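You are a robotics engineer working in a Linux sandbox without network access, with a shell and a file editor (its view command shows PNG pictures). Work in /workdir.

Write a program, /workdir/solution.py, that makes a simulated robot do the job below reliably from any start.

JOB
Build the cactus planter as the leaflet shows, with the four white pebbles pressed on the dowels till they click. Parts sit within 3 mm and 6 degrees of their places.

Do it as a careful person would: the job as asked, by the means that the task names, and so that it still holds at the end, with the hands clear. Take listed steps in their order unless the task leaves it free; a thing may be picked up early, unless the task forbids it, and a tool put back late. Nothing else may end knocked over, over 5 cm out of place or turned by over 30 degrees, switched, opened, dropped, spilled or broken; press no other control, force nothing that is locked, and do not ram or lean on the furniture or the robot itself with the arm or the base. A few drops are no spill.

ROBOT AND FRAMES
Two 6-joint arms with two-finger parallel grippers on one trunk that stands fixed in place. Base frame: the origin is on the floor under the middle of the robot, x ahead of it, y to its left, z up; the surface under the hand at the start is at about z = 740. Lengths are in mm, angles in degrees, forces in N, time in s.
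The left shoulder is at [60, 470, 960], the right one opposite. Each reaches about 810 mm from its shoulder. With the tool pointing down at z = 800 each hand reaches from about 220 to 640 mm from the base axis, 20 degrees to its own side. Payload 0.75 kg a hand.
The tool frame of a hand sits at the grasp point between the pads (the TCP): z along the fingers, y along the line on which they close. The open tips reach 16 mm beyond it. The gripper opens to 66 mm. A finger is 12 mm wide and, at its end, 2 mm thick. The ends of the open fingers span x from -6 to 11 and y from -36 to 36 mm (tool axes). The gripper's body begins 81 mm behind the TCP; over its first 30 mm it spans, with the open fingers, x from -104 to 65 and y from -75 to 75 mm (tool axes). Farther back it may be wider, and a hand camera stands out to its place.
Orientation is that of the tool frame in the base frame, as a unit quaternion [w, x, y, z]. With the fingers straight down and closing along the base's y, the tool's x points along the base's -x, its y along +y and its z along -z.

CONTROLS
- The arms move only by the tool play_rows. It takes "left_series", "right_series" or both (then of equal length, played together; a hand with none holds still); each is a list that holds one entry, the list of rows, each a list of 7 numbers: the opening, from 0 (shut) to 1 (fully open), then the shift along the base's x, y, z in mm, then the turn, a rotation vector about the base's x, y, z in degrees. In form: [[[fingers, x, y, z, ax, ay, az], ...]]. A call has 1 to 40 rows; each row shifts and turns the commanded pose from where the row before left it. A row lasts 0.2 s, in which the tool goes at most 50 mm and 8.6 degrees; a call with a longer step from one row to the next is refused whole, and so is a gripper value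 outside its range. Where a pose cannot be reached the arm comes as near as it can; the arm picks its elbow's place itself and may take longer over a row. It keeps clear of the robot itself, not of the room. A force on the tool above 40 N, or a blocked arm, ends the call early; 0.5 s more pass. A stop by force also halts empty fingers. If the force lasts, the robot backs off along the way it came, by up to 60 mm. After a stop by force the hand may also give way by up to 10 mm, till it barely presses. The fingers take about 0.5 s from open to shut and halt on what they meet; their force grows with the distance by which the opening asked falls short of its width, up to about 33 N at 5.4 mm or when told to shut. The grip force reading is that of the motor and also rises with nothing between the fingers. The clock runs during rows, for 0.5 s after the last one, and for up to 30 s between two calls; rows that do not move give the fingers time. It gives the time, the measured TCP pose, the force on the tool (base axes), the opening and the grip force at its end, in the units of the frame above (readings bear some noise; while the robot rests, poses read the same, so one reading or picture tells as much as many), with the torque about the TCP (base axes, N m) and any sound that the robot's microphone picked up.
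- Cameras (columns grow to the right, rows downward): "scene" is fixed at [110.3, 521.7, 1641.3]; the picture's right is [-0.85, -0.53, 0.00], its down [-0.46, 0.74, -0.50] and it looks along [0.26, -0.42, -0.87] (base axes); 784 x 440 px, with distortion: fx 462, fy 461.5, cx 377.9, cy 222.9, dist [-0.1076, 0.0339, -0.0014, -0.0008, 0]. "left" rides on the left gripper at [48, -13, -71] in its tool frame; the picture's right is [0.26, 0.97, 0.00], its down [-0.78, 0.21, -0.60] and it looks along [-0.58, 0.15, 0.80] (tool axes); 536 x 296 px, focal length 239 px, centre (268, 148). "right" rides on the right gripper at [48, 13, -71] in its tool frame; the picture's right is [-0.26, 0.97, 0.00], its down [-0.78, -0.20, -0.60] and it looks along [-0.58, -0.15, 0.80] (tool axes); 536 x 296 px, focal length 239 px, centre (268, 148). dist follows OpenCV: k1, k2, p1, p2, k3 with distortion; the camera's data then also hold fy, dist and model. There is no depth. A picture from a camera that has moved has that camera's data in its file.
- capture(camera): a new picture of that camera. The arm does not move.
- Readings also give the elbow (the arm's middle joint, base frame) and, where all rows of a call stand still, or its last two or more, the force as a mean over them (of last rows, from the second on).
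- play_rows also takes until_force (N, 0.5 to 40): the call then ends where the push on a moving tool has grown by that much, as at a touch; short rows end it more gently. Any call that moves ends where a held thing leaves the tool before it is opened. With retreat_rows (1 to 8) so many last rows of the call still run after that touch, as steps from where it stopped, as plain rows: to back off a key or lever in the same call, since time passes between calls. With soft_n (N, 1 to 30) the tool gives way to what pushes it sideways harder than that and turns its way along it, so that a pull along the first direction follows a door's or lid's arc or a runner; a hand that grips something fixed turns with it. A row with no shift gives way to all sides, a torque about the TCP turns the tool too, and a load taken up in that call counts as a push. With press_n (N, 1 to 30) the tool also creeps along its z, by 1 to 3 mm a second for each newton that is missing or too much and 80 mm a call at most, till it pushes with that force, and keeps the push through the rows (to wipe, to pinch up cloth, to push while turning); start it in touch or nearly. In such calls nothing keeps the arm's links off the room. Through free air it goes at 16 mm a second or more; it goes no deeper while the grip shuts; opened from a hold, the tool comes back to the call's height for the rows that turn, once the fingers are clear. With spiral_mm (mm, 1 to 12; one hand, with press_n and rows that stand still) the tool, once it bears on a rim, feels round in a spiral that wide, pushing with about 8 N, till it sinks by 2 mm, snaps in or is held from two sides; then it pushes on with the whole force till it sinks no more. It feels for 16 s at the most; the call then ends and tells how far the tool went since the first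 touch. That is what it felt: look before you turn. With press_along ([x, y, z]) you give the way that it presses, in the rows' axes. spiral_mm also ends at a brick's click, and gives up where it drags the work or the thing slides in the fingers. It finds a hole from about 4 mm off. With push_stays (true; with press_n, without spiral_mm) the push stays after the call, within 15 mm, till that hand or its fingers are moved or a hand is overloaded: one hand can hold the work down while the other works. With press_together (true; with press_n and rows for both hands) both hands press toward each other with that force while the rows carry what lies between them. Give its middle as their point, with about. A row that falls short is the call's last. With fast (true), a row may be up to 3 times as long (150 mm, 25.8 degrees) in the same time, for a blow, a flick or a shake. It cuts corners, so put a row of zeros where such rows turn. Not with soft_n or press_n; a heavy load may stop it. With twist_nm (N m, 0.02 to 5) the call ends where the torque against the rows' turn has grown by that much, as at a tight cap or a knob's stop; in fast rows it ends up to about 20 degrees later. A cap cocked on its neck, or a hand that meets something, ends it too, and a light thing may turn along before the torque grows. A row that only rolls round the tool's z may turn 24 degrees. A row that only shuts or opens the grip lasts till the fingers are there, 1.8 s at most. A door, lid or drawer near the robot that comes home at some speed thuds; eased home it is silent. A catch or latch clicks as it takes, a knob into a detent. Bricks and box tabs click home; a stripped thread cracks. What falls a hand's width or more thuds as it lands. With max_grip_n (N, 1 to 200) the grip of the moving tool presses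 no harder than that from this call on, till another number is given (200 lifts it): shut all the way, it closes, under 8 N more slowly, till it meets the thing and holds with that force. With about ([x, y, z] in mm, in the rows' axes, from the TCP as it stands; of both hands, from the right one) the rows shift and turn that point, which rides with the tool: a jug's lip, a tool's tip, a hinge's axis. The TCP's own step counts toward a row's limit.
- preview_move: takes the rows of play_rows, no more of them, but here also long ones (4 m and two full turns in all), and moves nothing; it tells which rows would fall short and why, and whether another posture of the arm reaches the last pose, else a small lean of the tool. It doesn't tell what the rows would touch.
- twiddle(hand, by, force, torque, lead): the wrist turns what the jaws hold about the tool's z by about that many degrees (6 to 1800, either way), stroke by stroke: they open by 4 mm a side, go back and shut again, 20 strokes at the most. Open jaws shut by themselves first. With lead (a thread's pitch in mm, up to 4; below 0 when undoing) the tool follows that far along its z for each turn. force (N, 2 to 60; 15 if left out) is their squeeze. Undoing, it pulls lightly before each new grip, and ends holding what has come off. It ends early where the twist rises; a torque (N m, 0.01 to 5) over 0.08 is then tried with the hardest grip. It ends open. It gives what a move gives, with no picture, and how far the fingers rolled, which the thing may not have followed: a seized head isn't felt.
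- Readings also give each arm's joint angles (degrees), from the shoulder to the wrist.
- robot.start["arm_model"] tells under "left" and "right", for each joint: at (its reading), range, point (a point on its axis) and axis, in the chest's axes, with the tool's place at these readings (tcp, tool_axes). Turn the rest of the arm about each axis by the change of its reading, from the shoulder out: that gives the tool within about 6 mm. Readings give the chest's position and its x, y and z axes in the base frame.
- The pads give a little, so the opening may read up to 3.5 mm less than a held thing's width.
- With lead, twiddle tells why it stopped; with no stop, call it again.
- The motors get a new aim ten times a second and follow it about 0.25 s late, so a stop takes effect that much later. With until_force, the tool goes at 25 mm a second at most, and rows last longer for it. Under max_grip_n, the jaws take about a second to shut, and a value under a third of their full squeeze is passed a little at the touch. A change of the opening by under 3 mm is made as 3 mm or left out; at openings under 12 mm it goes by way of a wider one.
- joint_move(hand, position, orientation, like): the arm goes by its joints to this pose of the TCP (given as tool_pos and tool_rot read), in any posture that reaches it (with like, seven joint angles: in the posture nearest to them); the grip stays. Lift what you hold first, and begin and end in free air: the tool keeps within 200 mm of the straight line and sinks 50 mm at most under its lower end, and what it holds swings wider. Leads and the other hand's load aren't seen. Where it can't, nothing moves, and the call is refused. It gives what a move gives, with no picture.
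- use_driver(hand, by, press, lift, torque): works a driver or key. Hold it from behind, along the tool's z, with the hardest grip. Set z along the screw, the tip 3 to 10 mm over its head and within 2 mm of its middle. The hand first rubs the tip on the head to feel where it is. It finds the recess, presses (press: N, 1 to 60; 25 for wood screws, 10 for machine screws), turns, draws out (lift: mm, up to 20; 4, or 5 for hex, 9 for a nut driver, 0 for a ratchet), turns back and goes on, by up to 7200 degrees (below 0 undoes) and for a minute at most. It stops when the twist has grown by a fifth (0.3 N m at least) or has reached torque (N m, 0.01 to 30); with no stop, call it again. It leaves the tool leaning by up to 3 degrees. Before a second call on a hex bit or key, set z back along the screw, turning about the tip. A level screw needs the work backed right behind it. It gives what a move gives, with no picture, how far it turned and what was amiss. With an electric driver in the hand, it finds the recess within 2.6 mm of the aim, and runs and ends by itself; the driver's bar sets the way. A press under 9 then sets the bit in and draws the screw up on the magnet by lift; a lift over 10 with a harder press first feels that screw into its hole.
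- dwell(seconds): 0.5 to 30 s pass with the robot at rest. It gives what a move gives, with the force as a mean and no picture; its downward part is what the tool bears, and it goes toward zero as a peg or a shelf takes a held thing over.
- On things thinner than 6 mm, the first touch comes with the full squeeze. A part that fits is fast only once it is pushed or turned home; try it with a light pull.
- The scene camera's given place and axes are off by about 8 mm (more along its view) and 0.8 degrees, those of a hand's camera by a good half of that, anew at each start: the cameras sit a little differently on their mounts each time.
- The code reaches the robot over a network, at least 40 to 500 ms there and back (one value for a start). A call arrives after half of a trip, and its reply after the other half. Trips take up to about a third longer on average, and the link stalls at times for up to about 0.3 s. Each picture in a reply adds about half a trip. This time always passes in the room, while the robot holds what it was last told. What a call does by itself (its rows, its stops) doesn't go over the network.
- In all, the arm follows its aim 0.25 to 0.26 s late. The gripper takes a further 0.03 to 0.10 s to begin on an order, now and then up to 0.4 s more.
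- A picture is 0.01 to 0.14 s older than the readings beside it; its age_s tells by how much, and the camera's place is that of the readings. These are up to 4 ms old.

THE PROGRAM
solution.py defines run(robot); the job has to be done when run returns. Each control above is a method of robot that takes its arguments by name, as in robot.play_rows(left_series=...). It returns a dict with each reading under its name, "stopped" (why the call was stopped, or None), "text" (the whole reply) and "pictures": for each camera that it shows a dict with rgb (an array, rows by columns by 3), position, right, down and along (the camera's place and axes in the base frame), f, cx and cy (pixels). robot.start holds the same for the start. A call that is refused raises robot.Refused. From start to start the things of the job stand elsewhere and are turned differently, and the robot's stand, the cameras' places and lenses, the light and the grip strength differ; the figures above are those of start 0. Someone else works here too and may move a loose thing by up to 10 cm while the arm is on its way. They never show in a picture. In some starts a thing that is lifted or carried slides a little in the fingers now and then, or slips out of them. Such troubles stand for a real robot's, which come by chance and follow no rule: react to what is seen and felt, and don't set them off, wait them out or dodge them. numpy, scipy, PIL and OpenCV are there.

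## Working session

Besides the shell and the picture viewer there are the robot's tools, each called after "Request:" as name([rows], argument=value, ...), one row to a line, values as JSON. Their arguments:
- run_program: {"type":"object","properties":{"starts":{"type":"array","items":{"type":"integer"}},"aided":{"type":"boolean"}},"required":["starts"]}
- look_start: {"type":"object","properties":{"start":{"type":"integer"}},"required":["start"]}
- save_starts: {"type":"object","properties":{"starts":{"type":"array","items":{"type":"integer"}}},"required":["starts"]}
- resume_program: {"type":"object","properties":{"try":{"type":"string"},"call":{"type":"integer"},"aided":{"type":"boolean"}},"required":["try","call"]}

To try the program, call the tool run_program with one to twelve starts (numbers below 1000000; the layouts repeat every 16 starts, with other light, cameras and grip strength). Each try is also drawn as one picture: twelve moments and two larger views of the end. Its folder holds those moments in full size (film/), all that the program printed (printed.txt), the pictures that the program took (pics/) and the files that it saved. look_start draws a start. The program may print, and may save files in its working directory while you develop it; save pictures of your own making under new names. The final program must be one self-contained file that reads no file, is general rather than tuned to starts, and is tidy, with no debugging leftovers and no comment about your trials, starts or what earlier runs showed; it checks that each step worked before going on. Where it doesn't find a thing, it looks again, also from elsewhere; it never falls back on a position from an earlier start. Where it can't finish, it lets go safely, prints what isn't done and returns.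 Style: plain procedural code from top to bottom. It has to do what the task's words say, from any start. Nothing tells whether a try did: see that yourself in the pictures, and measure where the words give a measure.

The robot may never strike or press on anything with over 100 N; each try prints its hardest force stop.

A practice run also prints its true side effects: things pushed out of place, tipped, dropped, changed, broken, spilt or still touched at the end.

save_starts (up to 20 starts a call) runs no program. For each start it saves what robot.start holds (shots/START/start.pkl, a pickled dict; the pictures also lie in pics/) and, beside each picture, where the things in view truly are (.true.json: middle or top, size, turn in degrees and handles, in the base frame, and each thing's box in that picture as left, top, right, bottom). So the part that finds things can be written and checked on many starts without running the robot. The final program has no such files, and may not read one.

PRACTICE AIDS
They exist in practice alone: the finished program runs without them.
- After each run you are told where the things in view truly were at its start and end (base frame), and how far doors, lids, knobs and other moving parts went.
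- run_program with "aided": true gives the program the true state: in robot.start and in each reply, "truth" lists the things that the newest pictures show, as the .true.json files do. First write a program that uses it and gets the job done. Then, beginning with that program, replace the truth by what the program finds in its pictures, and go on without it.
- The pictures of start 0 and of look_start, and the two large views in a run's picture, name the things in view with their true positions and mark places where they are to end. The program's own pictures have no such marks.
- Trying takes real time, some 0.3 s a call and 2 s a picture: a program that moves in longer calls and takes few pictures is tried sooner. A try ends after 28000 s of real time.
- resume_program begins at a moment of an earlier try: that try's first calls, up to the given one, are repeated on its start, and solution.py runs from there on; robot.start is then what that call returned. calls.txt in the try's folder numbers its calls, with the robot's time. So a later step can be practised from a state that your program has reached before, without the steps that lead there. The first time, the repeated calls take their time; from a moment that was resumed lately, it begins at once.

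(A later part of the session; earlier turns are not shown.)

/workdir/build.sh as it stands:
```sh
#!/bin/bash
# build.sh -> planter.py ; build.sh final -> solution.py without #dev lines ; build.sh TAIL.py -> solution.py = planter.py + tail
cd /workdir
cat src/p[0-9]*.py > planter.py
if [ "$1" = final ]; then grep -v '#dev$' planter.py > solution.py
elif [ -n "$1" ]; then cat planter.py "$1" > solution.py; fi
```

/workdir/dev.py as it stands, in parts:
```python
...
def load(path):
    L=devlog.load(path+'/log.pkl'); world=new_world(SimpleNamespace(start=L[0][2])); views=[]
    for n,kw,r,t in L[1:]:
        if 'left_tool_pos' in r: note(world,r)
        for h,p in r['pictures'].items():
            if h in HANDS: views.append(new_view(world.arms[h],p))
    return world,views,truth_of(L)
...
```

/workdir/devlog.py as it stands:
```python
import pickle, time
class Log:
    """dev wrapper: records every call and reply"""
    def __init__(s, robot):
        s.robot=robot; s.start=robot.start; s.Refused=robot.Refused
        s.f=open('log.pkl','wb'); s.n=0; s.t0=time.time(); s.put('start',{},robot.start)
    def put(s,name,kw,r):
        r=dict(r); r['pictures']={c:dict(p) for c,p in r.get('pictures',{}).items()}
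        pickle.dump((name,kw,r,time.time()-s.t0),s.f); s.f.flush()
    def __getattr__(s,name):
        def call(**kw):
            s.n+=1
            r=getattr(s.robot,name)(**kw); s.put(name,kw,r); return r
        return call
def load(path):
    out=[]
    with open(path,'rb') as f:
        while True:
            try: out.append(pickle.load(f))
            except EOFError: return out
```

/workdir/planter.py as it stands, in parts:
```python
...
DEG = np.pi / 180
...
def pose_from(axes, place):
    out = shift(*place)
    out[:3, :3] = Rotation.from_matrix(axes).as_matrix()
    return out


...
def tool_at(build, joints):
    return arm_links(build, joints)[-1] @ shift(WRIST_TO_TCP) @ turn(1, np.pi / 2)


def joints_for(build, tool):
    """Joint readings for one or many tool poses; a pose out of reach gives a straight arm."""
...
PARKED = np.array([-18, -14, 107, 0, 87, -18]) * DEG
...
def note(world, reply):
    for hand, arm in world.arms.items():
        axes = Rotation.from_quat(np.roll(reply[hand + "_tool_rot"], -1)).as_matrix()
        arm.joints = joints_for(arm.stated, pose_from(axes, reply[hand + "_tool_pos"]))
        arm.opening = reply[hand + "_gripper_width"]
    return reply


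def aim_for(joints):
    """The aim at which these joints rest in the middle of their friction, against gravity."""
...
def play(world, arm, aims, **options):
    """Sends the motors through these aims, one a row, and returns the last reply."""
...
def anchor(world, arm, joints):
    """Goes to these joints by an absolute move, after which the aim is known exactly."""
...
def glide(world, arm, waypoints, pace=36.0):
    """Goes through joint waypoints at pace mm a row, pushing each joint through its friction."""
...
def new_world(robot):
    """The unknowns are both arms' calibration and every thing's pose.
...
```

```bash
cd /workdir && sed -n '1,175p' runs/012_start46/dev.txt | cut -c1-130
```

```text
=== state 62
take long slat left cost 0.42 share [0.97] moved [-1.09 -0.27 -0.01 -0.28 -0.27 -0.72]
 hover share [0.94] moved [-0.29  0.15 -0.06 -0.05  0.08 -0.12] tilt 14.0
  creep [0.11 0.13 0.08] [-1.04  1.22 -5.97] lag 0
  creep [-0.13 -0.21 -0.  ] [-0.1   0.39 -3.4 ] lag 0
  creep [-0.02  0.13 -0.02] [-1.23  1.   -2.95] lag 2.05
  creep [-0.48 -0.44 -0.08] [ 1.04 -0.76  0.58] lag 0
 grip 21.0 of 22
  fit long slat 0.98 [-0.36 -0.22 -0.12  0.91 -0.33 -0.7 ]
  fit long slat 0.96 [ 0.02 -0.13 -0.07 -0.57 -0.02  0.42]
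  fit base 0.65 [-0.01 -0.01 -0.01 -0.35 -0.11 -0.11]
  fit long slat 0.97 [-0.02  0.12  0.02  0.31  0.01 -0.09]
  fit base 0.9 [ 0.   -0.   -0.09 -0.18 -0.04  0.  ]
  creep [-0.37 -0.09 -0.19] [ 2.27 -2.23 -5.85] lag 0
  creep [ 0.51  0.73 -0.05] [-1.08  1.85 -6.63] lag 0.78
  creep [-0.    0.41  0.12] [ 0.49  0.04 -5.35] lag 0
  creep [-0.23  0.31  0.09] [ 0.21 -0.91 -5.87] lag 0.52
  creep [-0.09  0.31 -0.12] [ 0.31  0.41 -4.75] lag 0
  creep [-0.09  0.31 -0.12] [ 0.22  0.51 -4.75] lag -0.0
  creep [-0.21  0.31 -0.14] [ 0.01  0.08 -4.76] lag 0.01
  creep [-0.44  0.22 -0.17] [ 0.04  0.01 -2.36] lag 0
  creep [-0.23  0.31  0.09] [-0.69  0.86 -0.73] lag 0
  creep [-0.48  0.33  0.18] [-0.3  -0.32  3.17] lag 0
  creep [-0.37  0.21  0.19] [0.03 0.1  3.38] lag -0.21
  fit long slat 0.96 [ 0.07  0.26  0.02  0.32 -0.01  0.08]
  fit base 0.74 [-0.   -0.    0.08  0.04  0.11 -0.  ]
  creep [-0.25  0.44  0.3 ] [ 0.67 -0.51 -8.4 ] lag 0
  creep [-0.55  0.6  -0.11] [ -0.4   -0.99 -10.53] lag 2.13
  creep [-0.33  0.58  0.03] [-0.5   0.05 -9.4 ] lag 0
  creep [-0.    0.67  0.19] [-0.82  1.02 -8.16] lag 0
  creep [ 0.    0.33 -0.03] [ 0.65  0.19 -3.84] lag 0
  creep [ 0.    0.33 -0.03] [ 0.55  0.09 -3.24] lag 0
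  creep [-0.2   0.46 -0.17] [ 0.52 -0.06 -3.06] lag 2.32
  creep [-0.24  0.57  0.17] [ 0.19 -0.06 -3.15] lag 2.42
  creep [-0.32  0.58 -0.08] [-0.21 -0.19 -2.36] lag 4.12
  creep [-0.44  0.59 -0.09] [-0.31 -0.13 -0.25] lag 0
 entry gap 0.25
  fit long slat 0.98 [-0.63 -0.03 -0.01 -0.02 -0.05  0.07]
  fit base 0.88 [-0.   -0.01 -0.07  0.18 -0.21 -0.04]
  creep [-0.94  0.68 -0.14] [  0.3   -0.59 -45.03] lag 0
  creep [-1.45  0.24 -0.07] [  0.62  -0.03 -27.73] lag 0
  creep [-1.57  0.26  0.04] [  0.6   -0.42 -16.77] lag 0
  creep [-1.58  0.13  0.03] [  0.42  -0.27 -10.03] lag 0
  creep [-1.69  0.02 -0.09] [ 0.64 -0.32 -5.01] lag 0
  creep [-1.3   0.35 -0.27] [-0.53  0.73 -1.57] lag 0
  creep [-1.53  0.49 -0.19] [-0.67  0.38 -0.68] lag 0
 seat gap 0.68
  fit long slat 0.83 [-0.38  0.32  0.03 -0.62  0.01  0.27]
  fit base 0.91 [ 0.01  0.01  0.27  0.01 -0.04 -0.3 ]
placed long slat [0.84 0.81] [-0.24  0.17  0.09 -0.77 -0.04  0.95]
=== state 108
take long slat left cost 4.61 share [0.9] moved [-0.03  1.06 -0.15 -0.5   0.01 -0.45]
 hover share [0.91] moved [-0.32 -0.94  0.13  0.19 -0.01 -0.01] tilt 35.0
  creep [ 0.66  0.32 -0.2 ] [-1.41  3.   -7.36] lag 0
  creep [-0.57 -0.33  0.97] [ 0.2   2.1  -8.55] lag 1.19
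  creep [-0.07  0.06 -0.19] [-0.75  0.62 -7.34] lag 0
  creep [-0.93  0.05  0.26] [-0.36 -1.41 -4.16] lag 0
  creep [-0.58 -0.45 -0.47] [ 1.09 -2.2  -0.37] lag 0
  creep [ 0.37  0.08 -0.41] [-0.21  1.03 -1.22] lag 0.86
  creep [-0.61 -0.3   0.01] [ 0.65 -1.34  0.62] lag 0
 grip 21.0 of 22
  fit long slat 0.87 [-0.03 -1.97 -0.42  1.3   0.01  1.22]
  fit long slat 0.89 [ 0.21  0.08  0.03 -0.09 -0.   -0.42]
  fit base 0.0 [-0.  0.  0.  0.  0.  0.]
  fit long slat 0.89 [-0.03 -0.07  0.02  0.04  0.02  0.19]
  fit base 0.73 [-0.  0.  0.  0.  0.  0.]
  creep [-0.12 -0.07 -0.26] [ 1.46 -1.82 -7.64] lag 0
  creep [ 0.03  0.3  -0.27] [-0.31 -0.39 -7.39] lag -0.25
  creep [0.27 0.43 0.16] [-0.69  1.72 -7.99] lag 0.35
  creep [-0.05  0.45  0.42] [-0.45  1.58 -7.67] lag 0.03
  creep [-0.15  0.2   0.28] [ 0.17  0.34 -6.56] lag 0
  creep [-0.42 -0.03 -0.04] [ 0.69 -1.19 -5.86] lag 0
  creep [-0.1  -0.05 -0.3 ] [ 0.76 -0.95 -5.77] lag -0.09
  creep [ 0.38  0.54 -0.17] [-0.75  0.96 -7.3 ] lag 1.44
  creep [-0.04  0.31 -0.05] [-0.2   0.07 -4.36] lag 0
  creep [-0.44  0.23  0.07] [-0.17 -0.43 -0.95] lag 0
  creep [-0.35  0.08 -0.27] [ 0.22 -0.21  1.47] lag 0
  creep [-0.44  0.23  0.07] [-0.19 -0.36  3.77] lag 0
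  fit long slat 0.89 [0.11 0.18 0.03 0.22 0.05 0.15]
  fit base 1.0 [-0.  0.  0.  0.  0.  0.]
  creep [-0.59  0.03  0.02] [-0.13 -0.92 -7.42] lag 0
  creep [-0.4  -0.05  0.22] [ 0.02  0.9  -6.17] lag 0
  creep [-0.59 -0.18  0.04] [ 0.42 -0.39 -5.16] lag 0
  creep [-0.59 -0.07  0.04] [ 0.6  -0.49 -5.36] lag 0.2
  creep [ 0.04  0.15 -0.37] [-0.02 -0.22 -4.1 ] lag 0
  creep [-0.13  0.27 -0.19] [-0.32 -0.2  -4.28] lag 0.19
  creep [-0.61  0.07  0.15] [-0.3   0.41 -7.87] lag 3.77
  creep [-0.72  0.08  0.11] [-0.4   0.36 -7.57] lag 3.47
  creep [-0.03  0.15 -0.16] [-0.46  1.17 -7.89] lag 6.29
 entry gap 7.89
  fit long slat 0.87 [ 0.02 -0.14 -0.02 -0.15 -0.01  0.  ]
  fit base 0.84 [-0.  0.  0.  0.  0.  0.]
  fit long slat 0.89 [ 0.01  0.13 -0.    0.   -0.02 -0.25]
  fit base 1.0 [-0.  0.  0.  0.  0.  0.]
  creep [ 0.04 -0.03  0.16] [ 0.93  0.37 -9.67] lag 0
  creep [ 0.05  0.03 -0.1 ] [  0.47   0.42 -10.8 ] lag 1.13
  creep [-0.13  0.16 -0.29] [-0.68  0.6  -7.37] lag 0
  creep [-0.63  0.08  0.16] [-0.2   0.58 -6.55] lag 0
  creep [-0.67  0.08 -0.09] [-0.13 -0.34 -6.46] lag -0.08
  creep [-0.45  0.07 -0.02] [-0.32  0.85 -5.75] lag 1.7
  creep [-0.87 -0.05 -0.27] [-0.02 -1.44 -5.35] lag 1.3
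  creep [-0.78  0.09 -0.13] [-0.14 -0.1  -4.85] lag 0.81
  creep [-0.78  0.09 -0.13] [-0.13  0.2  -4.85] lag 3.3
  creep [-0.63 -0.29  0.06] [ 0.64  0.86 -1.22] lag 0
  creep [-0.85 -0.01  0.46] [0.42 1.14 1.19] lag 0
  creep [-1.05 -0.14  0.28] [ 0.51 -0.47  4.51] lag 0
  creep [-0.32  0.04 -0.46] [-0.02 -0.65  3.77] lag 0.74
  fit long slat 0.89 [-0.05  0.07 -0.    0.11  0.02  0.15]
  fit base 1.0 [-0.  0.  0.  0.  0.  0.]
  creep [-0.33 -0.07 -0.46] [ 0.5  -1.11 -7.49] lag 0
  creep [-0.48  0.11 -0.17] [-0.53 -0.34 -6.59] lag 0
  creep [-0.59  0.12 -0.2 ] [-0.53 -0.49 -6.48] lag -0.1
  creep [-0.82 -0.08  0.1 ] [ 0.24 -0.59 -5.48] lag 0
  creep [-0.39 -0.11 -0.12] [-0.19 -0.4  -5.39] lag 2.42
  creep [-0.31 -0.01 -0.35] [-0.23 -0.36 -7.  ] lag 4.02
  creep [-0.45 -0.11  0.46] [-0.45  0.36 -1.45] lag 0
  creep [-0.46 -0.25  0.46] [-0.02  0.05 -0.83] lag 0
  creep [ 0.05 -0.4  -0.46] [ 0.02 -0.2  -4.09] lag 4.09
  creep [-0.08 -0.28 -0.39] [-0.4  -0.37 -4.28] lag 4.28
  creep [-0.32 -0.15  0.01] [-0.57  0.22 -4.45] lag 4.45
  creep [-0.3  -0.49  0.28] [-0.38  0.24 -3.35] lag 0
  creep [-0.27 -0.49  0.17] [-0.39  0.25 -3.26] lag 2.4
  creep [-0.1  -0.64 -0.02] [ 0.01  0.22 -1.84] lag 0
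  creep [ 0.04 -0.65 -0.1 ] [ 0.4   0.28 -1.35] lag 1.35
  creep [-0.2  -0.49 -0.05] [-0.13 -0.63 -0.87] lag 0.87
  creep [-0.2  -0.49 -0.05] [-0.13 -0.73 -0.87] lag 0.87
  creep [ 0.01 -0.65  0.02] [ 0.4  -0.04  0.56] lag 0
 entry gap -0.56
  fit long slat 0.9 [-0.5  -1.49  0.3  -0.42  0.13  0.76]
  fit base 1.0 [-0.  0.  0.  0.  0.  0.]
  creep [ 0.73  0.73 -0.24] [  1.22  -0.68 -44.45] lag 0
  creep [ 0.29  1.05 -0.32] [  0.87  -1.03 -30.09] lag 0
  creep [ 0.15  1.07 -0.24] [  0.73  -0.58 -17.23] lag 0
  creep [ 0.23  1.06 -0.1 ] [  0.53  -0.07 -14.01] lag 0
  creep [0.19 1.06 0.01] [-0.38 -0.03 -8.08] lag 0
  creep [-0.02  1.08 -0.05] [-0.5  -0.16 -2.76] lag 0
  creep [ 0.12  1.07 -0.13] [-0.41  0.2  -2.16] lag 2.16
  creep [-0.02  1.08 -0.05] [-0.4   0.43 -1.45] lag 3.61
  creep [-0.13  1.2  -0.09] [-0.52  0.58 -1.44] lag 5.05
  creep [-0.19  1.24  0.14] [-0.4   0.76 -1.46] lag 6.51
 seat gap 1.46
  fit long slat 0.82 [-0.02 -1.85  0.3   0.13  0.12  3.  ]
  fit base 0.84 [-0.05 -0.01  0.41 -0.03 -0.82  0.09]
placed long slat [0.75 0.96] [-0.09  3.59  0.08  3.5  -0.91  5.24]
=== state 193
take short slat left cost 0.52 share [1.] moved [-1.11 -0.57 -0.    0.02 -0.66 -0.18]
 hover share [0.96] moved [ 0.83 -0.27 -0.09 -0.41  0.19 -0.24] tilt 7.0
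  creep [ 0.32  0.16 -0.14] [-0.5   0.26 -4.44] lag 0
  creep [ 0.1  -0.07  0.1 ] [ 0.33 -0.41 -2.46] lag 0
  creep [-0.01 -0.18  0.11] [ 1.06 -0.93 -0.56] lag 0
 grip 21.0 of 22
  fit short slat 0.88 [-0.09 -0.7  -0.06 -0.06 -0.37  0.05]
  fit short slat 0.89 [ 0.15  0.12 -0.   -0.31 -0.03  0.67]
  fit base 0.0 [-0. -0.  0.  0. -0. -0.]
  fit short slat 0.89 [ 0.31  0.27  0.05  0.28 -0.    0.08]
  fit base 0.0 [-0. -0.  0.  0. -0. -0.]
  creep [ 0.08 -0.44 -0.08] [ 0.64 -1.13 -8.08] lag 0
  creep [ 0.2  -0.24  0.13] [-0.29  0.6  -7.86] lag -0.22
  creep [ 0.52 -0.27 -0.03] [-0.38  1.27 -7.95] lag -0.12
  creep [ 0.2  -0.26 -0.35] [-0.5   0.2  -7.86] lag -0.21
  creep [ 0.1  -0.33 -0.27] [-0.28 -0.23 -7.46] lag 1.89
  creep [-0.31 -0.51  0.48] [ 0.59 -1.53 -5.57] lag 0
  creep [ 0.44 -0.16  0.29] [-0.99  1.54 -5.64] lag 0.07
  creep [-0.23 -0.46 -0.1 ] [ 0.55 -1.42 -3.65] lag 0
  creep [ 0.36 -0.27 -0.18] [-0.58  0.41 -3.23] lag 2.08
  creep [ 0.42 -0.51 -0.  ] [ 0.58  0.41 -1.42] lag 0
  creep [ 0.35 -0.42 -0.01] [ 0.66  0.29 -1.22] lag -0.2
  creep [-0.23 -0.44  0.39] [ 0.17 -1.53 -1.24] lag -0.18
  creep [ 0.03 -0.25 -0.35] [-0.7  -0.17 -1.43] lag 1.24
  creep [ 0.01 -0.56 -0.09] [ 0.28 -0.18 -1.13] lag 0.95
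  creep [ 0.43 -0.34  0.15] [-0.45  1.41 -1.11] lag 2.06
  creep [ 0.2  -0.26 -0.18] [-0.79  0.86 -0.72] lag 1.66
  creep [-0.58 -0.75  0.09] [ 1.32 -2.02  0.06] lag 0
  creep [ 0.12 -0.16  0.05] [-0.7   0.13  1.39] lag 0
  fit short slat 0.88 [ 0.22  0.32 -0.03  0.15  0.01  0.03]
```

View /workdir/runs/012_start46/film.png

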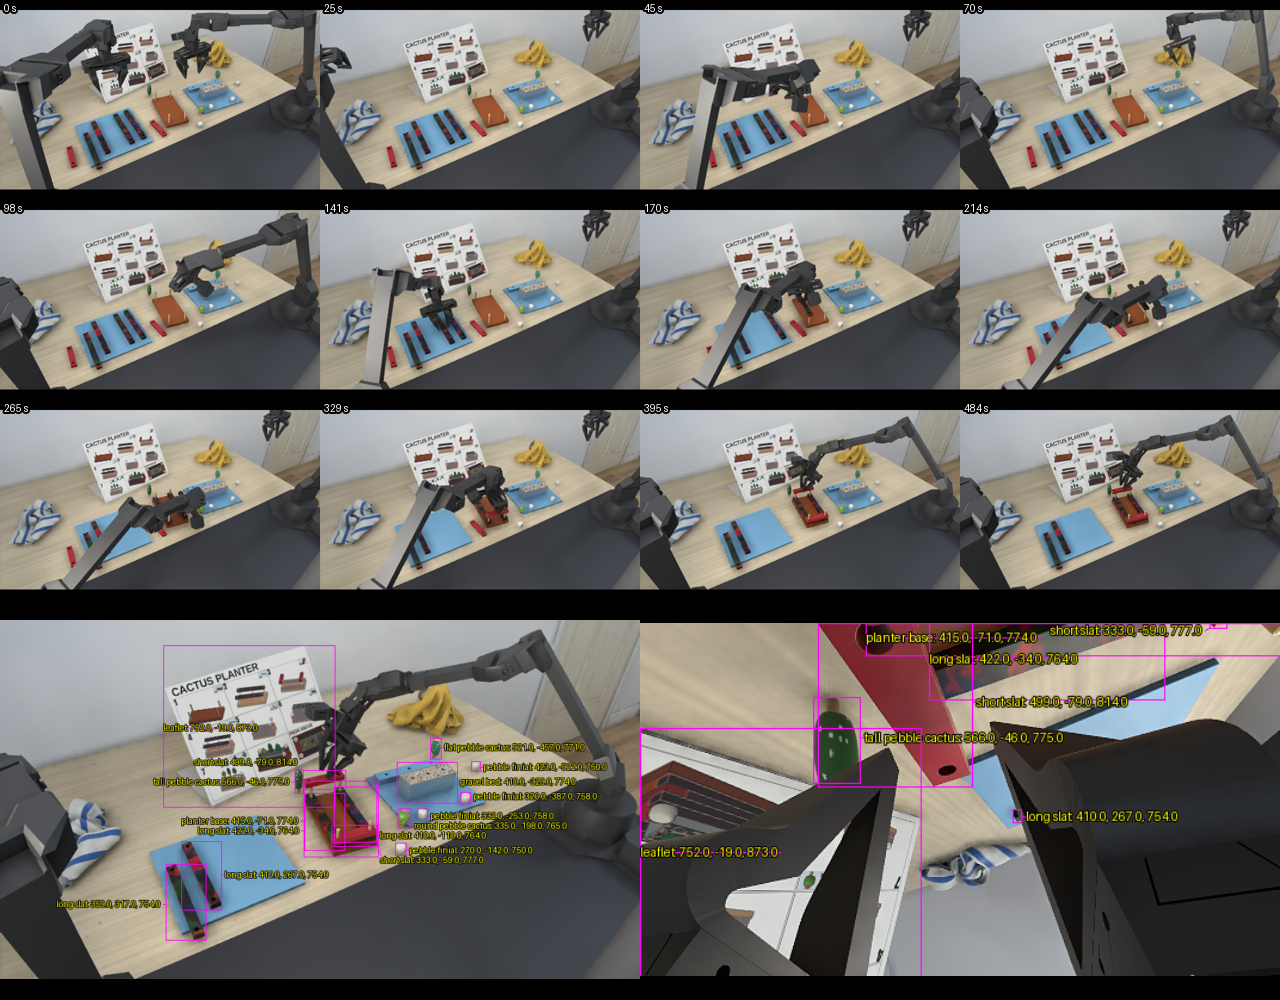

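```bash
cd /workdir && grep -v creep runs/012_start46/dev.txt | sed -n '48,120p' | cut -c1-110; cat > t2.py <<'E'
from dev import *
import sys
def steps(path):
    L=devlog.load(path+'/log.pkl'); world=new_world(SimpleNamespace(start=L[0][2])); cmd={}; out=[]
    for i,(n,kw,r,t) in enumerate(L[1:],1):
        if n=='joint_move':
            cmd[kw['hand']]=pose_from(Rotation.from_quat(np.roll(kw['orientation'],-1)).as_matrix(),kw['position'])
        if n=='play_rows':
            h=[k for k in kw if k.endswith('series')][0][:-7]; rows=kw[h+'_series'][0]; arm=world.arms[h]
            a0=joints_for(arm.stated,cmd[h]); q0=arm.joints
            for row in rows:
                c=cmd[h].copy(); c[:3,:3]=Rotation.from_rotvec(np.array(row[4:])*DEG).as_matrix()@c[:3,:3]; c[:3,3]+=row[1:4]; cmd[h]=c
            note(world,r); out.append((i,h,len(rows),a0/DEG,joints_for(arm.stated,cmd[h])/DEG,q0/DEG,arm.joints/DEG,r['time'],tool_at(arm.stated,arm.joints)[:3,3],cmd[h][:3,3]))
        elif 'left_tool_pos' in r: note(world,r)
    return out
if __name__=='__main__':
  for i,h,n,a0,a1,q0,q1,t,p,c in steps('runs/'+sys.argv[1]):
    if int(sys.argv[2])<=i<=int(sys.argv[3]): print(i,n,'cmd',' '.join('%5.2f'%x for x in a1-a0),'| got',' '.join('%5.2f'%x for x in q1-q0),'| a-q',' '.join('%5.2f'%x for x in a1-aim_for(q1*DEG)/DEG))
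E
python t2.py 012_start46 76 150
```

```text
  fit short slat 0.88 [-0.09 -0.7  -0.06 -0.06 -0.37  0.05]
  fit short slat 0.89 [ 0.15  0.12 -0.   -0.31 -0.03  0.67]
  fit base 0.0 [-0. -0.  0.  0. -0. -0.]
  fit short slat 0.89 [ 0.31  0.27  0.05  0.28 -0.    0.08]
  fit base 0.0 [-0. -0.  0.  0. -0. -0.]
  fit short slat 0.88 [ 0.22  0.32 -0.03  0.15  0.01  0.03]
  fit base 0.0 [-0. -0.  0.  0. -0. -0.]
 entry gap -2.23
  fit short slat 0.85 [ 0.3  -0.14 -0.05  0.09  0.04 -0.12]
  fit base 0.0 [-0. -0.  0.  0. -0. -0.]
 seat gap 1.39
  fit short slat 0.86 [ 1.06  2.53  0.32  1.05  0.17 -0.73]
  fit base 0.88 [ 0.    0.01 -0.8   0.73  0.34 -0.06]
placed short slat [0.93 0.67] [ 0.34  0.    0.27 -1.1  -0.25  1.11]
=== state 253
take short slat right cost 3.72 share [0.97] moved [-2.24  0.1   0.02  0.34 -0.27 -0.04]
 hover share [0.99] moved [-1.13 -0.86  0.16 -0.26 -0.5  -0.34] tilt 28.0
 grip 21.0 of 22
  fit short slat 0.86 [-2.18 -1.13  0.51  0.53 -1.09 -0.08]
  fit short slat 0.87 [-0.42 -0.07 -0.07 -0.04 -0.06 -0.32]
  fit base 0.56 [-0.   -0.    0.23  1.18 -0.11  0.  ]
  fit short slat 0.86 [-0.17  0.   -0.01 -0.06  0.02  0.05]
  fit base 0.0 [-0.  0.  0.  0. -0.  0.]
  fit short slat 0.85 [-0.01  0.18 -0.04 -0.28  0.13  0.27]
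  fit base 0.0 [-0.  0.  0.  0. -0.  0.]
 entry gap 7.27
  fit short slat 0.82 [ 0.2  -0.08 -0.01 -0.02  0.04  0.05]
  fit base 0.0 [-0.  0.  0.  0. -0.  0.]
  fit short slat 0.82 [ 0.1  -0.08  0.01  0.13 -0.06 -0.13]
  fit base 0.0 [-0.  0.  0.  0. -0.  0.]
  fit short slat 0.89 [ 0.43  2.3  -0.64 -3.16  1.17  3.19]
  fit base 0.0 [-0.  0.  0.  0. -0.  0.]
 entry gap 9.62
  fit short slat 0.87 [-0.9   0.66 -0.2  -1.06  0.21  0.99]
  fit base 0.0 [-0.  0.  0.  0. -0.  0.]
  fit short slat 0.92 [-0.19  0.05  0.03 -0.11  0.03  0.08]
  fit base 0.0 [-0.  0.  0.  0. -0.  0.]
  fit short slat 0.94 [-0.45  0.58 -0.09 -0.45  0.04  0.35]
  fit base 0.0 [-0.  0.  0.  0. -0.  0.]
 entry gap 10.82
  fit short slat 0.85 [-0.63  1.69 -0.17 -0.34  0.05  0.42]
  fit base 0.0 [-0.  0.  0.  0. -0.  0.]
  fit short slat 0.93 [-0.24 -0.04  0.1   0.03  0.03 -0.04]
  fit base 0.0 [-0.  0.  0.  0. -0.  0.]
  fit short slat 0.83 [ 0.    1.88  0.28 -0.08 -0.04  0.2 ]
  fit base 0.0 [-0.  0.  0.  0. -0.  0.]
 entry gap 11.22
  fit short slat 0.85 [ 0.16 -0.   -0.03  0.13 -0.01 -0.08]
  fit base 0.0 [-0.  0.  0.  0. -0.  0.]
 seat gap 41.64
  fit short slat 0.95 [-0.2   0.8   0.01 -0.12 -0.01  0.26]
  fit base 0.0 [-0.  0.  0.  0. -0.  0.]
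placed short slat [0.3  0.18] [-1.65  0.04  0.24 -0.08 -1.33 -1.08]
=== state 381
76 7 cmd  0.05  0.70  2.55 -0.30 -3.23  1.39 | got  0.03  0.45  2.90 -0.43 -2.74  0.78 | a-q -0.03  0.77 -0.48  0.04  0.01  0.22
78 2 cmd  0.00  0.06  0.00 -0.22 -0.74  0.01 | got -0.01 -0.03 -0.20 -0.26 -1.05  0.12 | a-q -0.01  0.86 -0.28  0.09  0.32  0.11
79 2 cmd  0.00 -0.04  0.00  0.02  0.52 -0.70 | got  0.03 -0.08  0.32  0.05  0.32 -0.22 | a-q -0.04  0.90 -0.60  0.06  0.52 -0.38
80 2 cmd -0.00  0.01 -0.00 -0.10 -0.05  0.60 | got -0.06  0.06 -0.25 -0.01  0.42 -0.11 | a-q  0.01  0.85 -0.36 -0.03  0.04  0.34
81 2 cmd  0.00  0.25  0.00  0.06 -0.34  0.16 | got  0.06  0.37 -0.50  0.04  0.07  0.26 | a-q -0.05  0.73  0.15 -0.01 -0.37  0.24
82 2 cmd -0.00  0.01  0.00 -0.11  0.04 -0.12 | got -0.00  0.05 -0.11  0.00  0.05 -0.01 | a-q -0.04  0.69  0.25 -0.13 -0.38  0.14
83 2 cmd  0.00  0.00  0.00 -0.10  0.07 -0.13 | got -0.01  0.03 -0.07 -0.06  0.13 -0.02 | a-q -0.03  0.66  0.32 -0.16 -0.43  0.03
84 2 cmd  0.00  0.24  0.00 -0.01 -0.12 -0.11 | got  0.02  0.46 -0.46 -0.04  0.26 -0.00 | a-q -0.04  0.45  0.78 -0.14 -0.81 -0.08
85 2 cmd -0.00  0.23 -0.00 -0.01 -0.13 -0.58 | got -0.04  0.14  0.06  0.05 -0.48 -0.22 | a-q -0.00  0.54  0.72 -0.20 -0.47 -0.44
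86 2 cmd  0.00 -0.02  0.00  0.05  0.26  0.03 | got  0.02 -0.00  0.75 -0.17 -0.55  0.07 | a-q -0.02  0.52 -0.03  0.03  0.34 -0.48
87 2 cmd  0.00 -0.01 -0.00  0.11 -0.03  0.62 | got -0.01  0.04 -0.06  0.17 -0.02 -0.05 | a-q -0.01  0.47  0.02 -0.04  0.33  0.19
89 2 cmd  0.00  0.02  0.00 -0.08 -0.19  0.37 | got  0.05  0.07 -0.64 -0.30  0.82  0.33 | a-q -0.06  0.42  0.66  0.19 -0.68  0.23
90 2 cmd  0.00  0.23  0.00  0.20 -0.29 -0.07 | got -0.01  0.15 -0.08  0.14 -0.27 -0.12 | a-q -0.05  0.51  0.74  0.25 -0.69  0.28
91 2 cmd  0.00  0.23  0.00  0.10 -0.06  0.04 | got -0.02 -0.04  0.34  0.09 -0.66 -0.07 | a-q -0.03  0.77  0.40  0.26 -0.10  0.39
92 2 cmd  0.00 -0.02 -0.00  0.06  0.32  0.11 | got -0.01 -0.03  0.84  0.23 -0.58  0.30 | a-q -0.03  0.78 -0.44  0.09  0.80  0.20
93 2 cmd  0.00  0.01  0.00 -0.16 -0.04  0.01 | got -0.01  0.02  0.07 -0.00 -0.09  0.00 | a-q -0.01  0.77 -0.51 -0.06  0.85  0.21
94 2 cmd  0.00  0.25  0.00 -0.13 -0.20  0.05 | got  0.08  0.16 -0.25 -0.25  0.25  0.22 | a-q -0.09  0.87 -0.25  0.06  0.40  0.04
95 2 cmd  0.00  0.01  0.00 -0.10 -0.08 -0.59 | got -0.01 -0.06  0.13 -0.07 -0.15 -0.31 | a-q -0.08  0.95 -0.38  0.03  0.48 -0.23
96 2 cmd  0.00  0.24  0.00 -0.04 -0.18  0.68 | got -0.01  0.24 -0.33 -0.08  0.20  0.22 | a-q -0.07  0.95 -0.05  0.08  0.10  0.23
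97 2 cmd  0.00  0.22  0.00  0.07 -0.15 -0.05 | got  0.02  0.30 -0.20 -0.08 -0.01  0.05 | a-q -0.09  0.87  0.15  0.23 -0.05  0.13
99 2 cmd -0.00  1.79  0.00 -0.04 -1.27  0.19 | got  0.03  1.61 -0.06  0.10 -0.99  0.13 | a-q -0.12  1.06  0.21  0.08 -0.32  0.19
100 2 cmd  0.00  0.96  0.00 -0.16 -0.75  0.17 | got  0.00  0.84  0.45 -0.15 -1.18  0.17 | a-q -0.13  1.20 -0.25  0.08  0.10  0.19
101 2 cmd  0.00  0.50 -0.00 -0.09 -0.53  0.21 | got -0.04  0.74 -0.20  0.08 -0.47  0.04 | a-q -0.09  0.96 -0.05 -0.10  0.04  0.36
102 2 cmd  0.00  0.49  0.00 -0.08 -0.49  0.20 | got  0.01  0.60 -0.24 -0.00 -0.18  0.18 | a-q -0.10  0.86  0.19 -0.17 -0.27  0.38
103 2 cmd  0.00  0.50  0.00 -0.12 -0.54  0.09 | got -0.01  0.26  0.20 -0.18 -0.92  0.40 | a-q -0.09  1.10 -0.01 -0.10  0.11  0.07
104 2 cmd  0.00  0.14  0.00  0.04  0.08 -0.74 | got  0.05  0.16 -0.12 -0.24  0.10  0.00 | a-q -0.14  1.08  0.11  0.17  0.10 -0.67
106 2 cmd  0.00  0.00  0.00  0.00  0.00  0.00 | got -0.02 -0.04  0.06  0.17 -0.06 -0.06 | a-q -0.12  1.12  0.04  0.00  0.16 -0.61
107 9 cmd  0.11 -5.35 -1.94  0.38  5.04 -0.84 | got -0.00 -3.94 -1.77  0.38  5.04 -1.13 | a-q -0.01 -0.32 -0.12  0.00  0.16 -0.32
109 10 cmd  9.62 -34.60 74.12 -41.62 -31.68 56.87 | got  9.76 -34.67 73.38 -41.33 -31.44 56.45 | a-q -0.15 -0.80  0.61 -0.01 -0.12  0.10
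111 8 cmd -5.21  8.31 -3.83 -4.48 -4.58  0.55 | got -5.31  6.92 -3.40 -4.73 -4.79  0.95 | a-q -0.06  0.71  0.19  0.26  0.10 -0.30
113 7 cmd -0.01  2.83 -0.25 -3.08 -1.36  3.80 | got -0.03  2.67 -0.43 -3.08 -1.30  3.77 | a-q -0.04  0.92  0.36  0.26  0.04 -0.27
114 2 cmd  0.00 -1.64 -0.00  1.30  0.57 -2.66 | got -0.02 -0.34 -0.05  1.73  0.26 -3.29 | a-q -0.01 -0.38  0.41 -0.17  0.35  0.36
115 2 cmd  0.00  1.66  0.00 -0.24  0.27  1.72 | got -0.01  0.24  0.10 -0.86  0.20  2.10 | a-q -0.01  1.04  0.31  0.46  0.42 -0.03
116 2 cmd  0.00  0.28 -0.00  0.10 -0.09 -0.71 | got  0.02  0.41  0.09 -0.30  0.18 -0.35 | a-q -0.03  0.92  0.21  0.86  0.16 -0.40
117 2 cmd -0.00  0.32  0.00 -0.43 -0.52  1.66 | got -0.02  0.38  0.01  0.41 -0.28  0.64 | a-q -0.00  0.87  0.21  0.02 -0.08  0.61
118 2 cmd  0.00  0.11  0.00 -0.95 -0.42  0.83 | got  0.05  0.05 -0.04 -1.37 -0.52  1.67 | a-q -0.06  0.92  0.25  0.45  0.03 -0.22
119 2 cmd  0.00  0.15 -0.00  0.08  0.12 -1.12 | got -0.06  0.14  0.03  0.76  0.26 -1.48 | a-q -0.00  0.94  0.22 -0.24 -0.11  0.15
120 2 cmd  0.00  0.00  0.00  0.00  0.00  0.00 | got  0.02  0.06  0.01 -0.95  0.01  0.28 | a-q -0.02  0.89  0.21  0.71 -0.11 -0.12
121 9 cmd  0.00 -6.74  0.12  4.72  2.59 -6.96 | got -0.05 -5.51  0.23  5.44  2.68 -7.01 | a-q  0.03 -0.45  0.10 -0.03 -0.19 -0.07
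123 13 cmd  8.58 30.20 -69.94 23.72 30.46 -34.92 | got  8.77 29.21 -69.11 23.45 30.09 -34.47 | a-q -0.15  0.99 -0.72  0.10  0.23 -0.52
125 7 cmd -0.01  0.94  1.93 -0.67 -2.64  2.37 | got -0.07  0.88  1.74 -0.71 -2.40  1.90 | a-q -0.10  1.05 -0.53  0.15 -0.02 -0.05
127 2 cmd -0.00  0.14  0.00 -0.41 -0.52  0.19 | got -0.03  0.37 -0.58 -0.20  0.02  0.08 | a-q -0.06  0.83  0.05 -0.06 -0.56  0.05
128 2 cmd  0.00 -0.02  0.00  0.10 -0.02 -0.86 | got -0.01  0.08 -0.18 -0.00 -0.37 -0.30 | a-q -0.05  0.73  0.23  0.04 -0.21 -0.51
129 2 cmd  0.00 -0.08  0.00  0.18  0.45 -0.19 | got  0.02  0.03 -0.02 -0.01  0.12 -0.37 | a-q -0.07  0.61  0.25  0.23  0.12 -0.33
130 2 cmd  0.00  0.17  0.00  0.09  0.22  0.79 | got -0.02 -0.17  0.40  0.17 -0.01  0.12 | a-q -0.05  0.95 -0.15  0.15  0.35  0.34
131 2 cmd  0.00  0.01  0.00 -0.04  0.02  0.34 | got  0.00  0.08 -0.18  0.18  0.52  0.01 | a-q -0.05  0.87  0.03 -0.08 -0.16  0.67
132 2 cmd -0.00  0.07  0.00 -0.18 -0.34  0.26 | got  0.01 -0.01  0.05 -0.00 -0.15  0.42 | a-q -0.06  0.96 -0.02 -0.25 -0.35  0.50
133 2 cmd  0.00  0.07 -0.00 -0.22 -0.25 -0.11 | got  0.02  0.02  0.03 -0.57 -0.60  0.38 | a-q -0.08  1.02 -0.05  0.11  0.00  0.00
134 2 cmd  0.00  0.16  0.00  0.17  0.20 -0.84 | got -0.01  0.19  0.03  0.17  0.13 -0.28 | a-q -0.07  0.98 -0.07  0.11  0.07 -0.56
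135 2 cmd  0.00  0.22 -0.00  0.03 -0.09  0.01 | got -0.01  0.41 -0.22  0.02  0.12 -0.25 | a-q -0.06  0.80  0.15  0.11 -0.15 -0.30
136 2 cmd  0.00  0.08  0.00  0.06 -0.15  0.65 | got  0.03  0.47 -0.53  0.12  0.20  0.29 | a-q -0.09  0.41  0.68  0.05 -0.50  0.06
137 2 cmd  0.00  0.02  0.00 -0.07 -0.04 -0.69 | got -0.03 -0.08  0.67 -0.26 -0.65  0.04 | a-q -0.06  0.51  0.01  0.24  0.10 -0.66
139 2 cmd  0.00  0.00  0.00  0.07 -0.21  0.63 | got  0.01  0.16 -0.14  0.18 -0.24 -0.10 | a-q -0.07  0.35  0.15  0.13  0.13  0.07
140 2 cmd  0.00 -0.01 -0.00 -0.02  0.17  0.17 | got  0.00 -0.03  0.18  0.05  0.16  0.11 | a-q -0.07  0.37 -0.03  0.06  0.13  0.14
141 2 cmd  0.00  0.04  0.00 -0.12 -0.15  0.22 | got  0.04 -0.10  0.21 -0.16 -0.10  0.16 | a-q -0.11  0.51 -0.24  0.10  0.08  0.21
142 2 cmd  0.00  0.29 -0.00 -0.21 -0.33  0.39 | got  0.01 -0.04  0.49 -0.37 -0.70  1.05 | a-q -0.12  0.84 -0.73  0.26  0.46 -0.46
143 2 cmd -0.00  0.00  0.00 -0.00  0.00 -0.89 | got  0.00  0.02 -0.02 -0.11  0.03 -0.21 | a-q -0.12  0.82 -0.71  0.37  0.43 -1.14
144 2 cmd  0.00 -0.03  0.00  0.10  0.01 -0.25 | got -0.03  0.15 -1.15  0.49  1.05 -1.26 | a-q -0.09  0.65  0.44 -0.02 -0.61 -0.13
145 2 cmd  0.00 -0.03  0.00  0.09  0.09  0.12 | got  0.01  0.17 -0.28  0.00  0.21 -0.09 | a-q -0.09  0.45  0.72  0.07 -0.73  0.08
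146 2 cmd  0.00  0.20 -0.00  0.09 -0.05  0.65 | got  0.01 -0.22  0.48 -0.12 -0.64  0.78 | a-q -0.10  0.87  0.24  0.27 -0.14 -0.06
148 6 cmd -0.01 -3.10  0.23  0.32  0.80 -1.12 | got -0.04 -1.56  0.59  0.46  0.54 -0.85 | a-q -0.07 -0.69 -0.12  0.13  0.13 -0.33
150 2 cmd -0.00  0.07 -0.00 -0.29 -0.02  0.81 | got  0.03  0.02 -0.33  0.02  0.45  0.05 | a-q -0.11 -0.64  0.21 -0.17 -0.34  0.43
```

```bash
cd /workdir && cat > tail_exp.py <<'E'

def run(robot):
    import sys,pickle; sys.path.insert(0,'/workdir'); import devlog
    robot=devlog.Log(robot)
    world=new_world(robot); arm=world.arms['right']; out=[]
    mode=int(__import__('os').getcwd()[-1])
    for a in world.arms.values():
        anchor(world,a,a.joints-np.array([0,5,0,0,0,0])*DEG); glide(world,a,[PARKED])
    q=np.array([45,45,36,4,85,-11])*DEG
    glide(world,arm,[q]); play(world,arm,[aim_for(q)]*2)
    def rec(tag,r): out.append((tag,r['time'],arm.joints/DEG))
    def raw(rows,**kw): return note(world,robot.play_rows(right_series=[[[1,*map(float,r)] for r in rows]],**kw))
    Z=[0]*6
    if mode==0:
        for s in (.05,.1,.2,.4,.8,1.6,3.2):
            for k in range(14): rec(f'z{s}',raw([[0,0,s*(-1)**k,0,0,0],Z]))
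    if mode==1:
        for s in (.02,.05,.1,.2,.4):
            for k in range(14): rec(f'r{s}',raw([[0,0,0,-.7*s*(-1)**k,.7*s*(-1)**k,0],Z]))
        for s in (.05,.2):
            for k in range(14): rec(f'zz{s}',raw([[0,0,s*(-1)**k,0,0,0]]*8+[Z]))
    if mode==2:
        for s in (.02,.05,.1,.2,.4):
            for k in range(14): rec(f'j{s}',play(world,arm,[arm.aim+np.array([0,0,0,0,s*DEG*(-1)**k,0])]*2))
        for s in (.1,.3):
            for k in range(14): rec(f'k{s}',play(world,arm,[arm.aim+np.array([0,1,0,0,-1,0])*s*DEG*(-1)**k]*2))
    pickle.dump(out,open('out.pkl','wb'))
E
./build.sh tail_exp.py
```

```text
(no output)
```

Request:
run_program(starts=[40,41,42], aided=true)

```text
start 40: the program ran to its end; ended at 116 s after 104 calls; force stops 0; side effects: none; picture: runs/013_start40/film.png
truly, at the start (base frame, mm): planter base middle [560.0, -17.0, 774.0], turned -73.0 degrees; long slat middle [482.0, 158.0, 754.0], turned 8.0 degrees; long slat middle [475.0, 209.0, 754.0], turned 8.0 degrees; long slat middle [460.0, 312.0, 754.0], turned 8.0 degrees; long slat middle [453.0, 364.0, 754.0], turned 8.0 degrees; short slat middle [374.0, 55.0, 746.0], turned -26.0 degrees; short slat middle [484.0, 510.0, 746.0], turned -151.0 degrees; gravel bed middle [457.0, -275.0, 774.0], turned -90.0 degrees; round pebble cactus middle [563.0, -342.0, 773.0], turned -7.0 degrees; tall pebble cactus middle [337.0, -361.0, 775.0], turned -113.0 degrees; flat pebble cactus middle [592.0, -277.0, 771.0], turned -126.0 degrees; pebble finial middle [364.0, -23.0, 750.0], turned -42.0 degrees; pebble finial middle [621.0, -174.0, 750.0], turned 74.0 degrees; pebble finial middle [377.0, -506.0, 750.0], turned -91.0 degrees; pebble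 finial middle [446.0, -464.0, 750.0], turned -45.0 degrees; slat board middle [467.0, 261.0, 744.0], turned -82.0 degrees
truly, at the end (base frame, mm): planter base middle [560.0, -17.0, 774.0], turned -73.0 degrees; long slat middle [482.0, 158.0, 754.0], turned 8.0 degrees; long slat middle [475.0, 209.0, 754.0], turned 8.0 degrees; long slat middle [460.0, 312.0, 754.0], turned 8.0 degrees; long slat middle [453.0, 364.0, 754.0], turned 8.0 degrees; short slat middle [374.0, 55.0, 746.0], turned -26.0 degrees; short slat middle [484.0, 510.0, 746.0], turned -151.0 degrees; gravel bed middle [457.0, -275.0, 774.0], turned -90.0 degrees; round pebble cactus middle [563.0, -342.0, 773.0], turned -7.0 degrees; tall pebble cactus middle [337.0, -361.0, 775.0], turned -113.0 degrees; flat pebble cactus middle [592.0, -277.0, 771.0], turned -126.0 degrees; pebble finial middle [364.0, -23.0, 750.0], turned -42.0 degrees; pebble finial middle [621.0, -174.0, 750.0], turned 74.0 degrees; pebble finial middle [377.0, -506.0, 750.0], turned -91.0 degrees; pebble finial middle [446.0, -464.0, 750.0], turned -45.0 degrees; cactus board middle [460.0, -275.0, 753.0], turned -90.0 degrees

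start 41: the program ran to its end; ended at 175 s after 104 calls; force stops 0; side effects: none; picture: runs/013_start41/film.png
truly, at the start (base frame, mm): planter base middle [464.0, -14.0, 774.0], turned 70.0 degrees; long slat middle [459.0, 167.0, 754.0], turned -2.0 degrees; long slat middle [460.0, 219.0, 754.0], turned -2.0 degrees; long slat middle [463.0, 323.0, 754.0], turned -2.0 degrees; long slat middle [498.0, 382.0, 754.0], turned 4.0 degrees; short slat middle [337.0, -11.0, 746.0], turned -103.0 degrees; short slat middle [390.0, 278.0, 754.0], turned 3.0 degrees; gravel bed middle [456.0, -275.0, 774.0], turned -90.0 degrees; round pebble cactus middle [304.0, -415.0, 765.0], turned 84.0 degrees; tall pebble cactus middle [609.0, -73.0, 775.0], turned -44.0 degrees; flat pebble cactus middle [396.0, -206.0, 779.0], turned 9.0 degrees; pebble finial middle [678.0, -349.0, 750.0], turned -54.0 degrees; pebble finial middle [311.0, -217.0, 750.0], turned -39.0 degrees; pebble finial middle [309.0, -346.0, 750.0], turned -157.0 degrees; pebble finial middle [353.0, -437.0, 750.0], turned 20.0 degrees; slat board middle [462.0, 271.0, 744.0], turned -92.0 degrees
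truly, at the end (base frame, mm): planter base middle [464.0, -14.0, 774.0], turned 70.0 degrees; long slat middle [459.0, 167.0, 754.0], turned -2.0 degrees; long slat middle [460.0, 219.0, 754.0], turned -2.0 degrees; long slat middle [463.0, 323.0, 754.0], turned -2.0 degrees; long slat middle [498.0, 382.0, 754.0], turned 4.0 degrees; short slat middle [337.0, -11.0, 746.0], turned -103.0 degrees; short slat middle [390.0, 278.0, 754.0], turned 3.0 degrees; gravel bed middle [456.0, -275.0, 774.0], turned -90.0 degrees; round pebble cactus middle [304.0, -415.0, 765.0], turned 84.0 degrees; tall pebble cactus middle [609.0, -73.0, 775.0], turned -44.0 degrees; flat pebble cactus middle [396.0, -206.0, 779.0], turned 9.0 degrees; pebble finial middle [678.0, -349.0, 750.0], turned -54.0 degrees; pebble finial middle [311.0, -217.0, 750.0], turned -39.0 degrees; pebble finial middle [309.0, -346.0, 750.0], turned -157.0 degrees; pebble finial middle [353.0, -437.0, 750.0], turned 20.0 degrees; cactus board middle [459.0, -275.0, 753.0], turned -90.0 degrees

start 42: the program ran to its end; ended at 127 s after 104 calls; force stops 0; side effects: none; picture: runs/013_start42/film.png
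truly, at the start (base frame, mm): planter base middle [522.0, -24.0, 774.0], turned -91.0 degrees; long slat middle [469.0, 135.0, 754.0], turned 0.0 degrees; long slat middle [463.0, 223.0, 754.0], turned 173.0 degrees; long slat middle [471.0, 291.0, 754.0], turned 0.0 degrees; long slat middle [439.0, 358.0, 754.0], turned -167.0 degrees; short slat middle [394.0, 67.0, 746.0], turned 167.0 degrees; short slat middle [638.0, 110.0, 746.0], turned 83.0 degrees; gravel bed middle [483.0, -282.0, 774.0], turned -95.0 degrees; round pebble cactus middle [566.0, -435.0, 765.0], turned 179.0 degrees; tall pebble cactus middle [330.0, -342.0, 775.0], turned 16.0 degrees; flat pebble cactus middle [300.0, -258.0, 771.0], turned 36.0 degrees; pebble finial middle [628.0, -70.0, 750.0], turned 140.0 degrees; pebble finial middle [342.0, -72.0, 750.0], turned -11.0 degrees; pebble finial middle [534.0, -147.0, 751.0], turned 9.0 degrees; pebble finial middle [435.0, -10.0, 750.0], turned 178.0 degrees; slat board middle [470.0, 239.0, 744.0], turned -90.0 degrees
truly, at the end (base frame, mm): planter base middle [522.0, -24.0, 774.0], turned -91.0 degrees; long slat middle [469.0, 135.0, 754.0], turned 0.0 degrees; long slat middle [463.0, 223.0, 754.0], turned 173.0 degrees; long slat middle [471.0, 291.0, 754.0], turned 0.0 degrees; long slat middle [439.0, 358.0, 754.0], turned -167.0 degrees; short slat middle [394.0, 67.0, 746.0], turned 167.0 degrees; short slat middle [638.0, 110.0, 746.0], turned 83.0 degrees; gravel bed middle [483.0, -282.0, 774.0], turned -95.0 degrees; round pebble cactus middle [566.0, -435.0, 765.0], turned 179.0 degrees; tall pebble cactus middle [330.0, -342.0, 775.0], turned 16.0 degrees; flat pebble cactus middle [300.0, -258.0, 771.0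], turned 36.0 degrees; pebble finial middle [628.0, -70.0, 750.0], turned 140.0 degrees; pebble finial middle [342.0, -72.0, 750.0], turned -11.0 degrees; pebble finial middle [534.0, -147.0, 751.0], turned 9.0 degrees; pebble finial middle [435.0, -10.0, 750.0], turned 178.0 degrees; cactus board middle [486.0, -282.0, 753.0], turned -95.0 degrees
```

```bash
cd /workdir && python - <<'E'
import pickle,numpy as np
for s in (40,41,42):
    o=pickle.load(open(f'runs/013_start{s}/out.pkl','rb'))
    for tag in dict.fromkeys(x[0] for x in o):
        q=np.array([x[2] for x in o if x[0]==tag])
        print(tag.ljust(6),'j4',' '.join('%5.2f'%v for v in q[:,4]-85),'| j2 sd %.2f j3 sd %.2f'%(q[:,2].std(),q[:,3].std()))
E
```

```text
z0.05  j4  0.35  0.07  0.12  0.50  0.63  0.30  0.30  0.25  0.28  0.25  0.23  0.23  0.20  0.20 | j2 sd 0.28 j3 sd 0.03
z0.1   j4  0.18  0.29  0.29  0.27  0.24  0.21  0.24  0.24  0.22  0.22  0.22  0.24  0.24  0.24 | j2 sd 0.05 j3 sd 0.03
z0.2   j4  0.24  0.24  0.29  0.45  0.50  0.53  0.39  0.61  0.58  0.58  0.58  0.53  0.50  0.50 | j2 sd 0.24 j3 sd 0.06
z0.4   j4  0.47  0.45  0.45  0.45  0.42  0.42  0.32  0.35  0.32  0.32  0.30  0.30  0.24  0.24 | j2 sd 0.16 j3 sd 0.06
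z0.8   j4  0.24  0.33  0.27  0.25  0.25  0.22  0.19  0.19  0.19  0.17  0.19 -0.08 -0.11 -0.16 | j2 sd 0.17 j3 sd 0.00
z1.6   j4  0.28  0.36  0.66  0.20  0.61  0.27  0.45  0.14  0.74  0.45  0.62  0.22  0.94  0.44 | j2 sd 0.21 j3 sd 0.07
z3.2   j4  1.20  0.29  1.12  0.54  1.59  0.73  0.68  0.54  1.35  0.54  0.69  0.69  1.36  0.79 | j2 sd 0.39 j3 sd 0.06
r0.02  j4  0.12  0.17 -0.42 -0.42 -0.40 -0.40 -0.40 -0.38 -0.38 -0.36 -0.20 -0.15 -0.40 -0.40 | j2 sd 0.42 j3 sd 0.02
r0.05  j4 -0.41 -0.36 -0.31 -0.33 -0.28 -0.61 -0.51 -0.44 -0.28 -0.20 -0.55 -0.53 -0.48 -0.40 | j2 sd 0.15 j3 sd 0.04
r0.1   j4 -0.40 -0.38 -0.38 -0.35 -0.60 -0.60 -0.57 -0.52 -0.50 -0.47 -0.45 -0.42 -0.40 -0.37 | j2 sd 0.11 j3 sd 0.02
r0.2   j4  0.30  0.18  0.12  0.12  0.23  0.20  0.18  0.18  0.20  0.20  0.23  0.23  0.23  0.25 | j2 sd 0.08 j3 sd 0.02
r0.4   j4  0.93  0.16  0.19  0.21  0.05  0.05  0.08  0.13  0.11  0.11  0.08  0.08  0.08  0.08 | j2 sd 0.15 j3 sd 0.02
zz0.05 j4  0.13 -0.10  0.36  0.08  0.33  0.44  0.64  0.05  0.49  0.14  0.62  0.78  0.53  0.01 | j2 sd 0.27 j3 sd 0.04
zz0.2  j4  0.59  0.43  0.51 -0.02  0.90  0.57  0.43  0.14  0.38  0.24  0.16  0.18  0.16  0.09 | j2 sd 0.28 j3 sd 0.06
j0.02  j4  0.28  0.25  0.20 -0.01 -0.01 -0.09 -0.10 -0.00  0.07  0.15 -0.12 -0.15 -0.14 -0.14 | j2 sd 0.27 j3 sd 0.02
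j0.05  j4 -0.17 -0.17 -0.15 -0.15 -0.09  0.04 -0.16 -0.21 -0.14 -0.06 -0.11 -0.08 -0.11 -0.14 | j2 sd 0.13 j3 sd 0.06
j0.1   j4 -0.14 -0.16 -0.17 -0.17 -0.16 -0.16 -0.17 -0.41 -0.39 -0.11 -0.06 -0.14 -0.39 -0.41 | j2 sd 0.11 j3 sd 0.06
j0.2   j4 -0.47 -0.44 -0.32 -0.34 -0.37 -0.04 -0.28  0.08 -0.83 -0.19 -0.51 -0.06  0.37  0.20 | j2 sd 0.37 j3 sd 0.03
j0.4   j4  1.00  0.39  0.38  0.48  0.31  0.55  0.01  0.37 -0.05  0.00  0.88  0.37 -0.24 -0.05 | j2 sd 0.40 j3 sd 0.05
k0.1   j4 -0.32  0.05  0.17  0.28  0.17  0.19  0.27  0.32  0.25  0.25  0.28  0.70  0.70  0.30 | j2 sd 0.42 j3 sd 0.05
k0.3   j4 -0.04  0.21 -0.14  0.11  0.04  0.09  0.06 -0.24 -0.24  0.11 -0.02  0.41  0.60  0.70 | j2 sd 0.38 j3 sd 0.06
```

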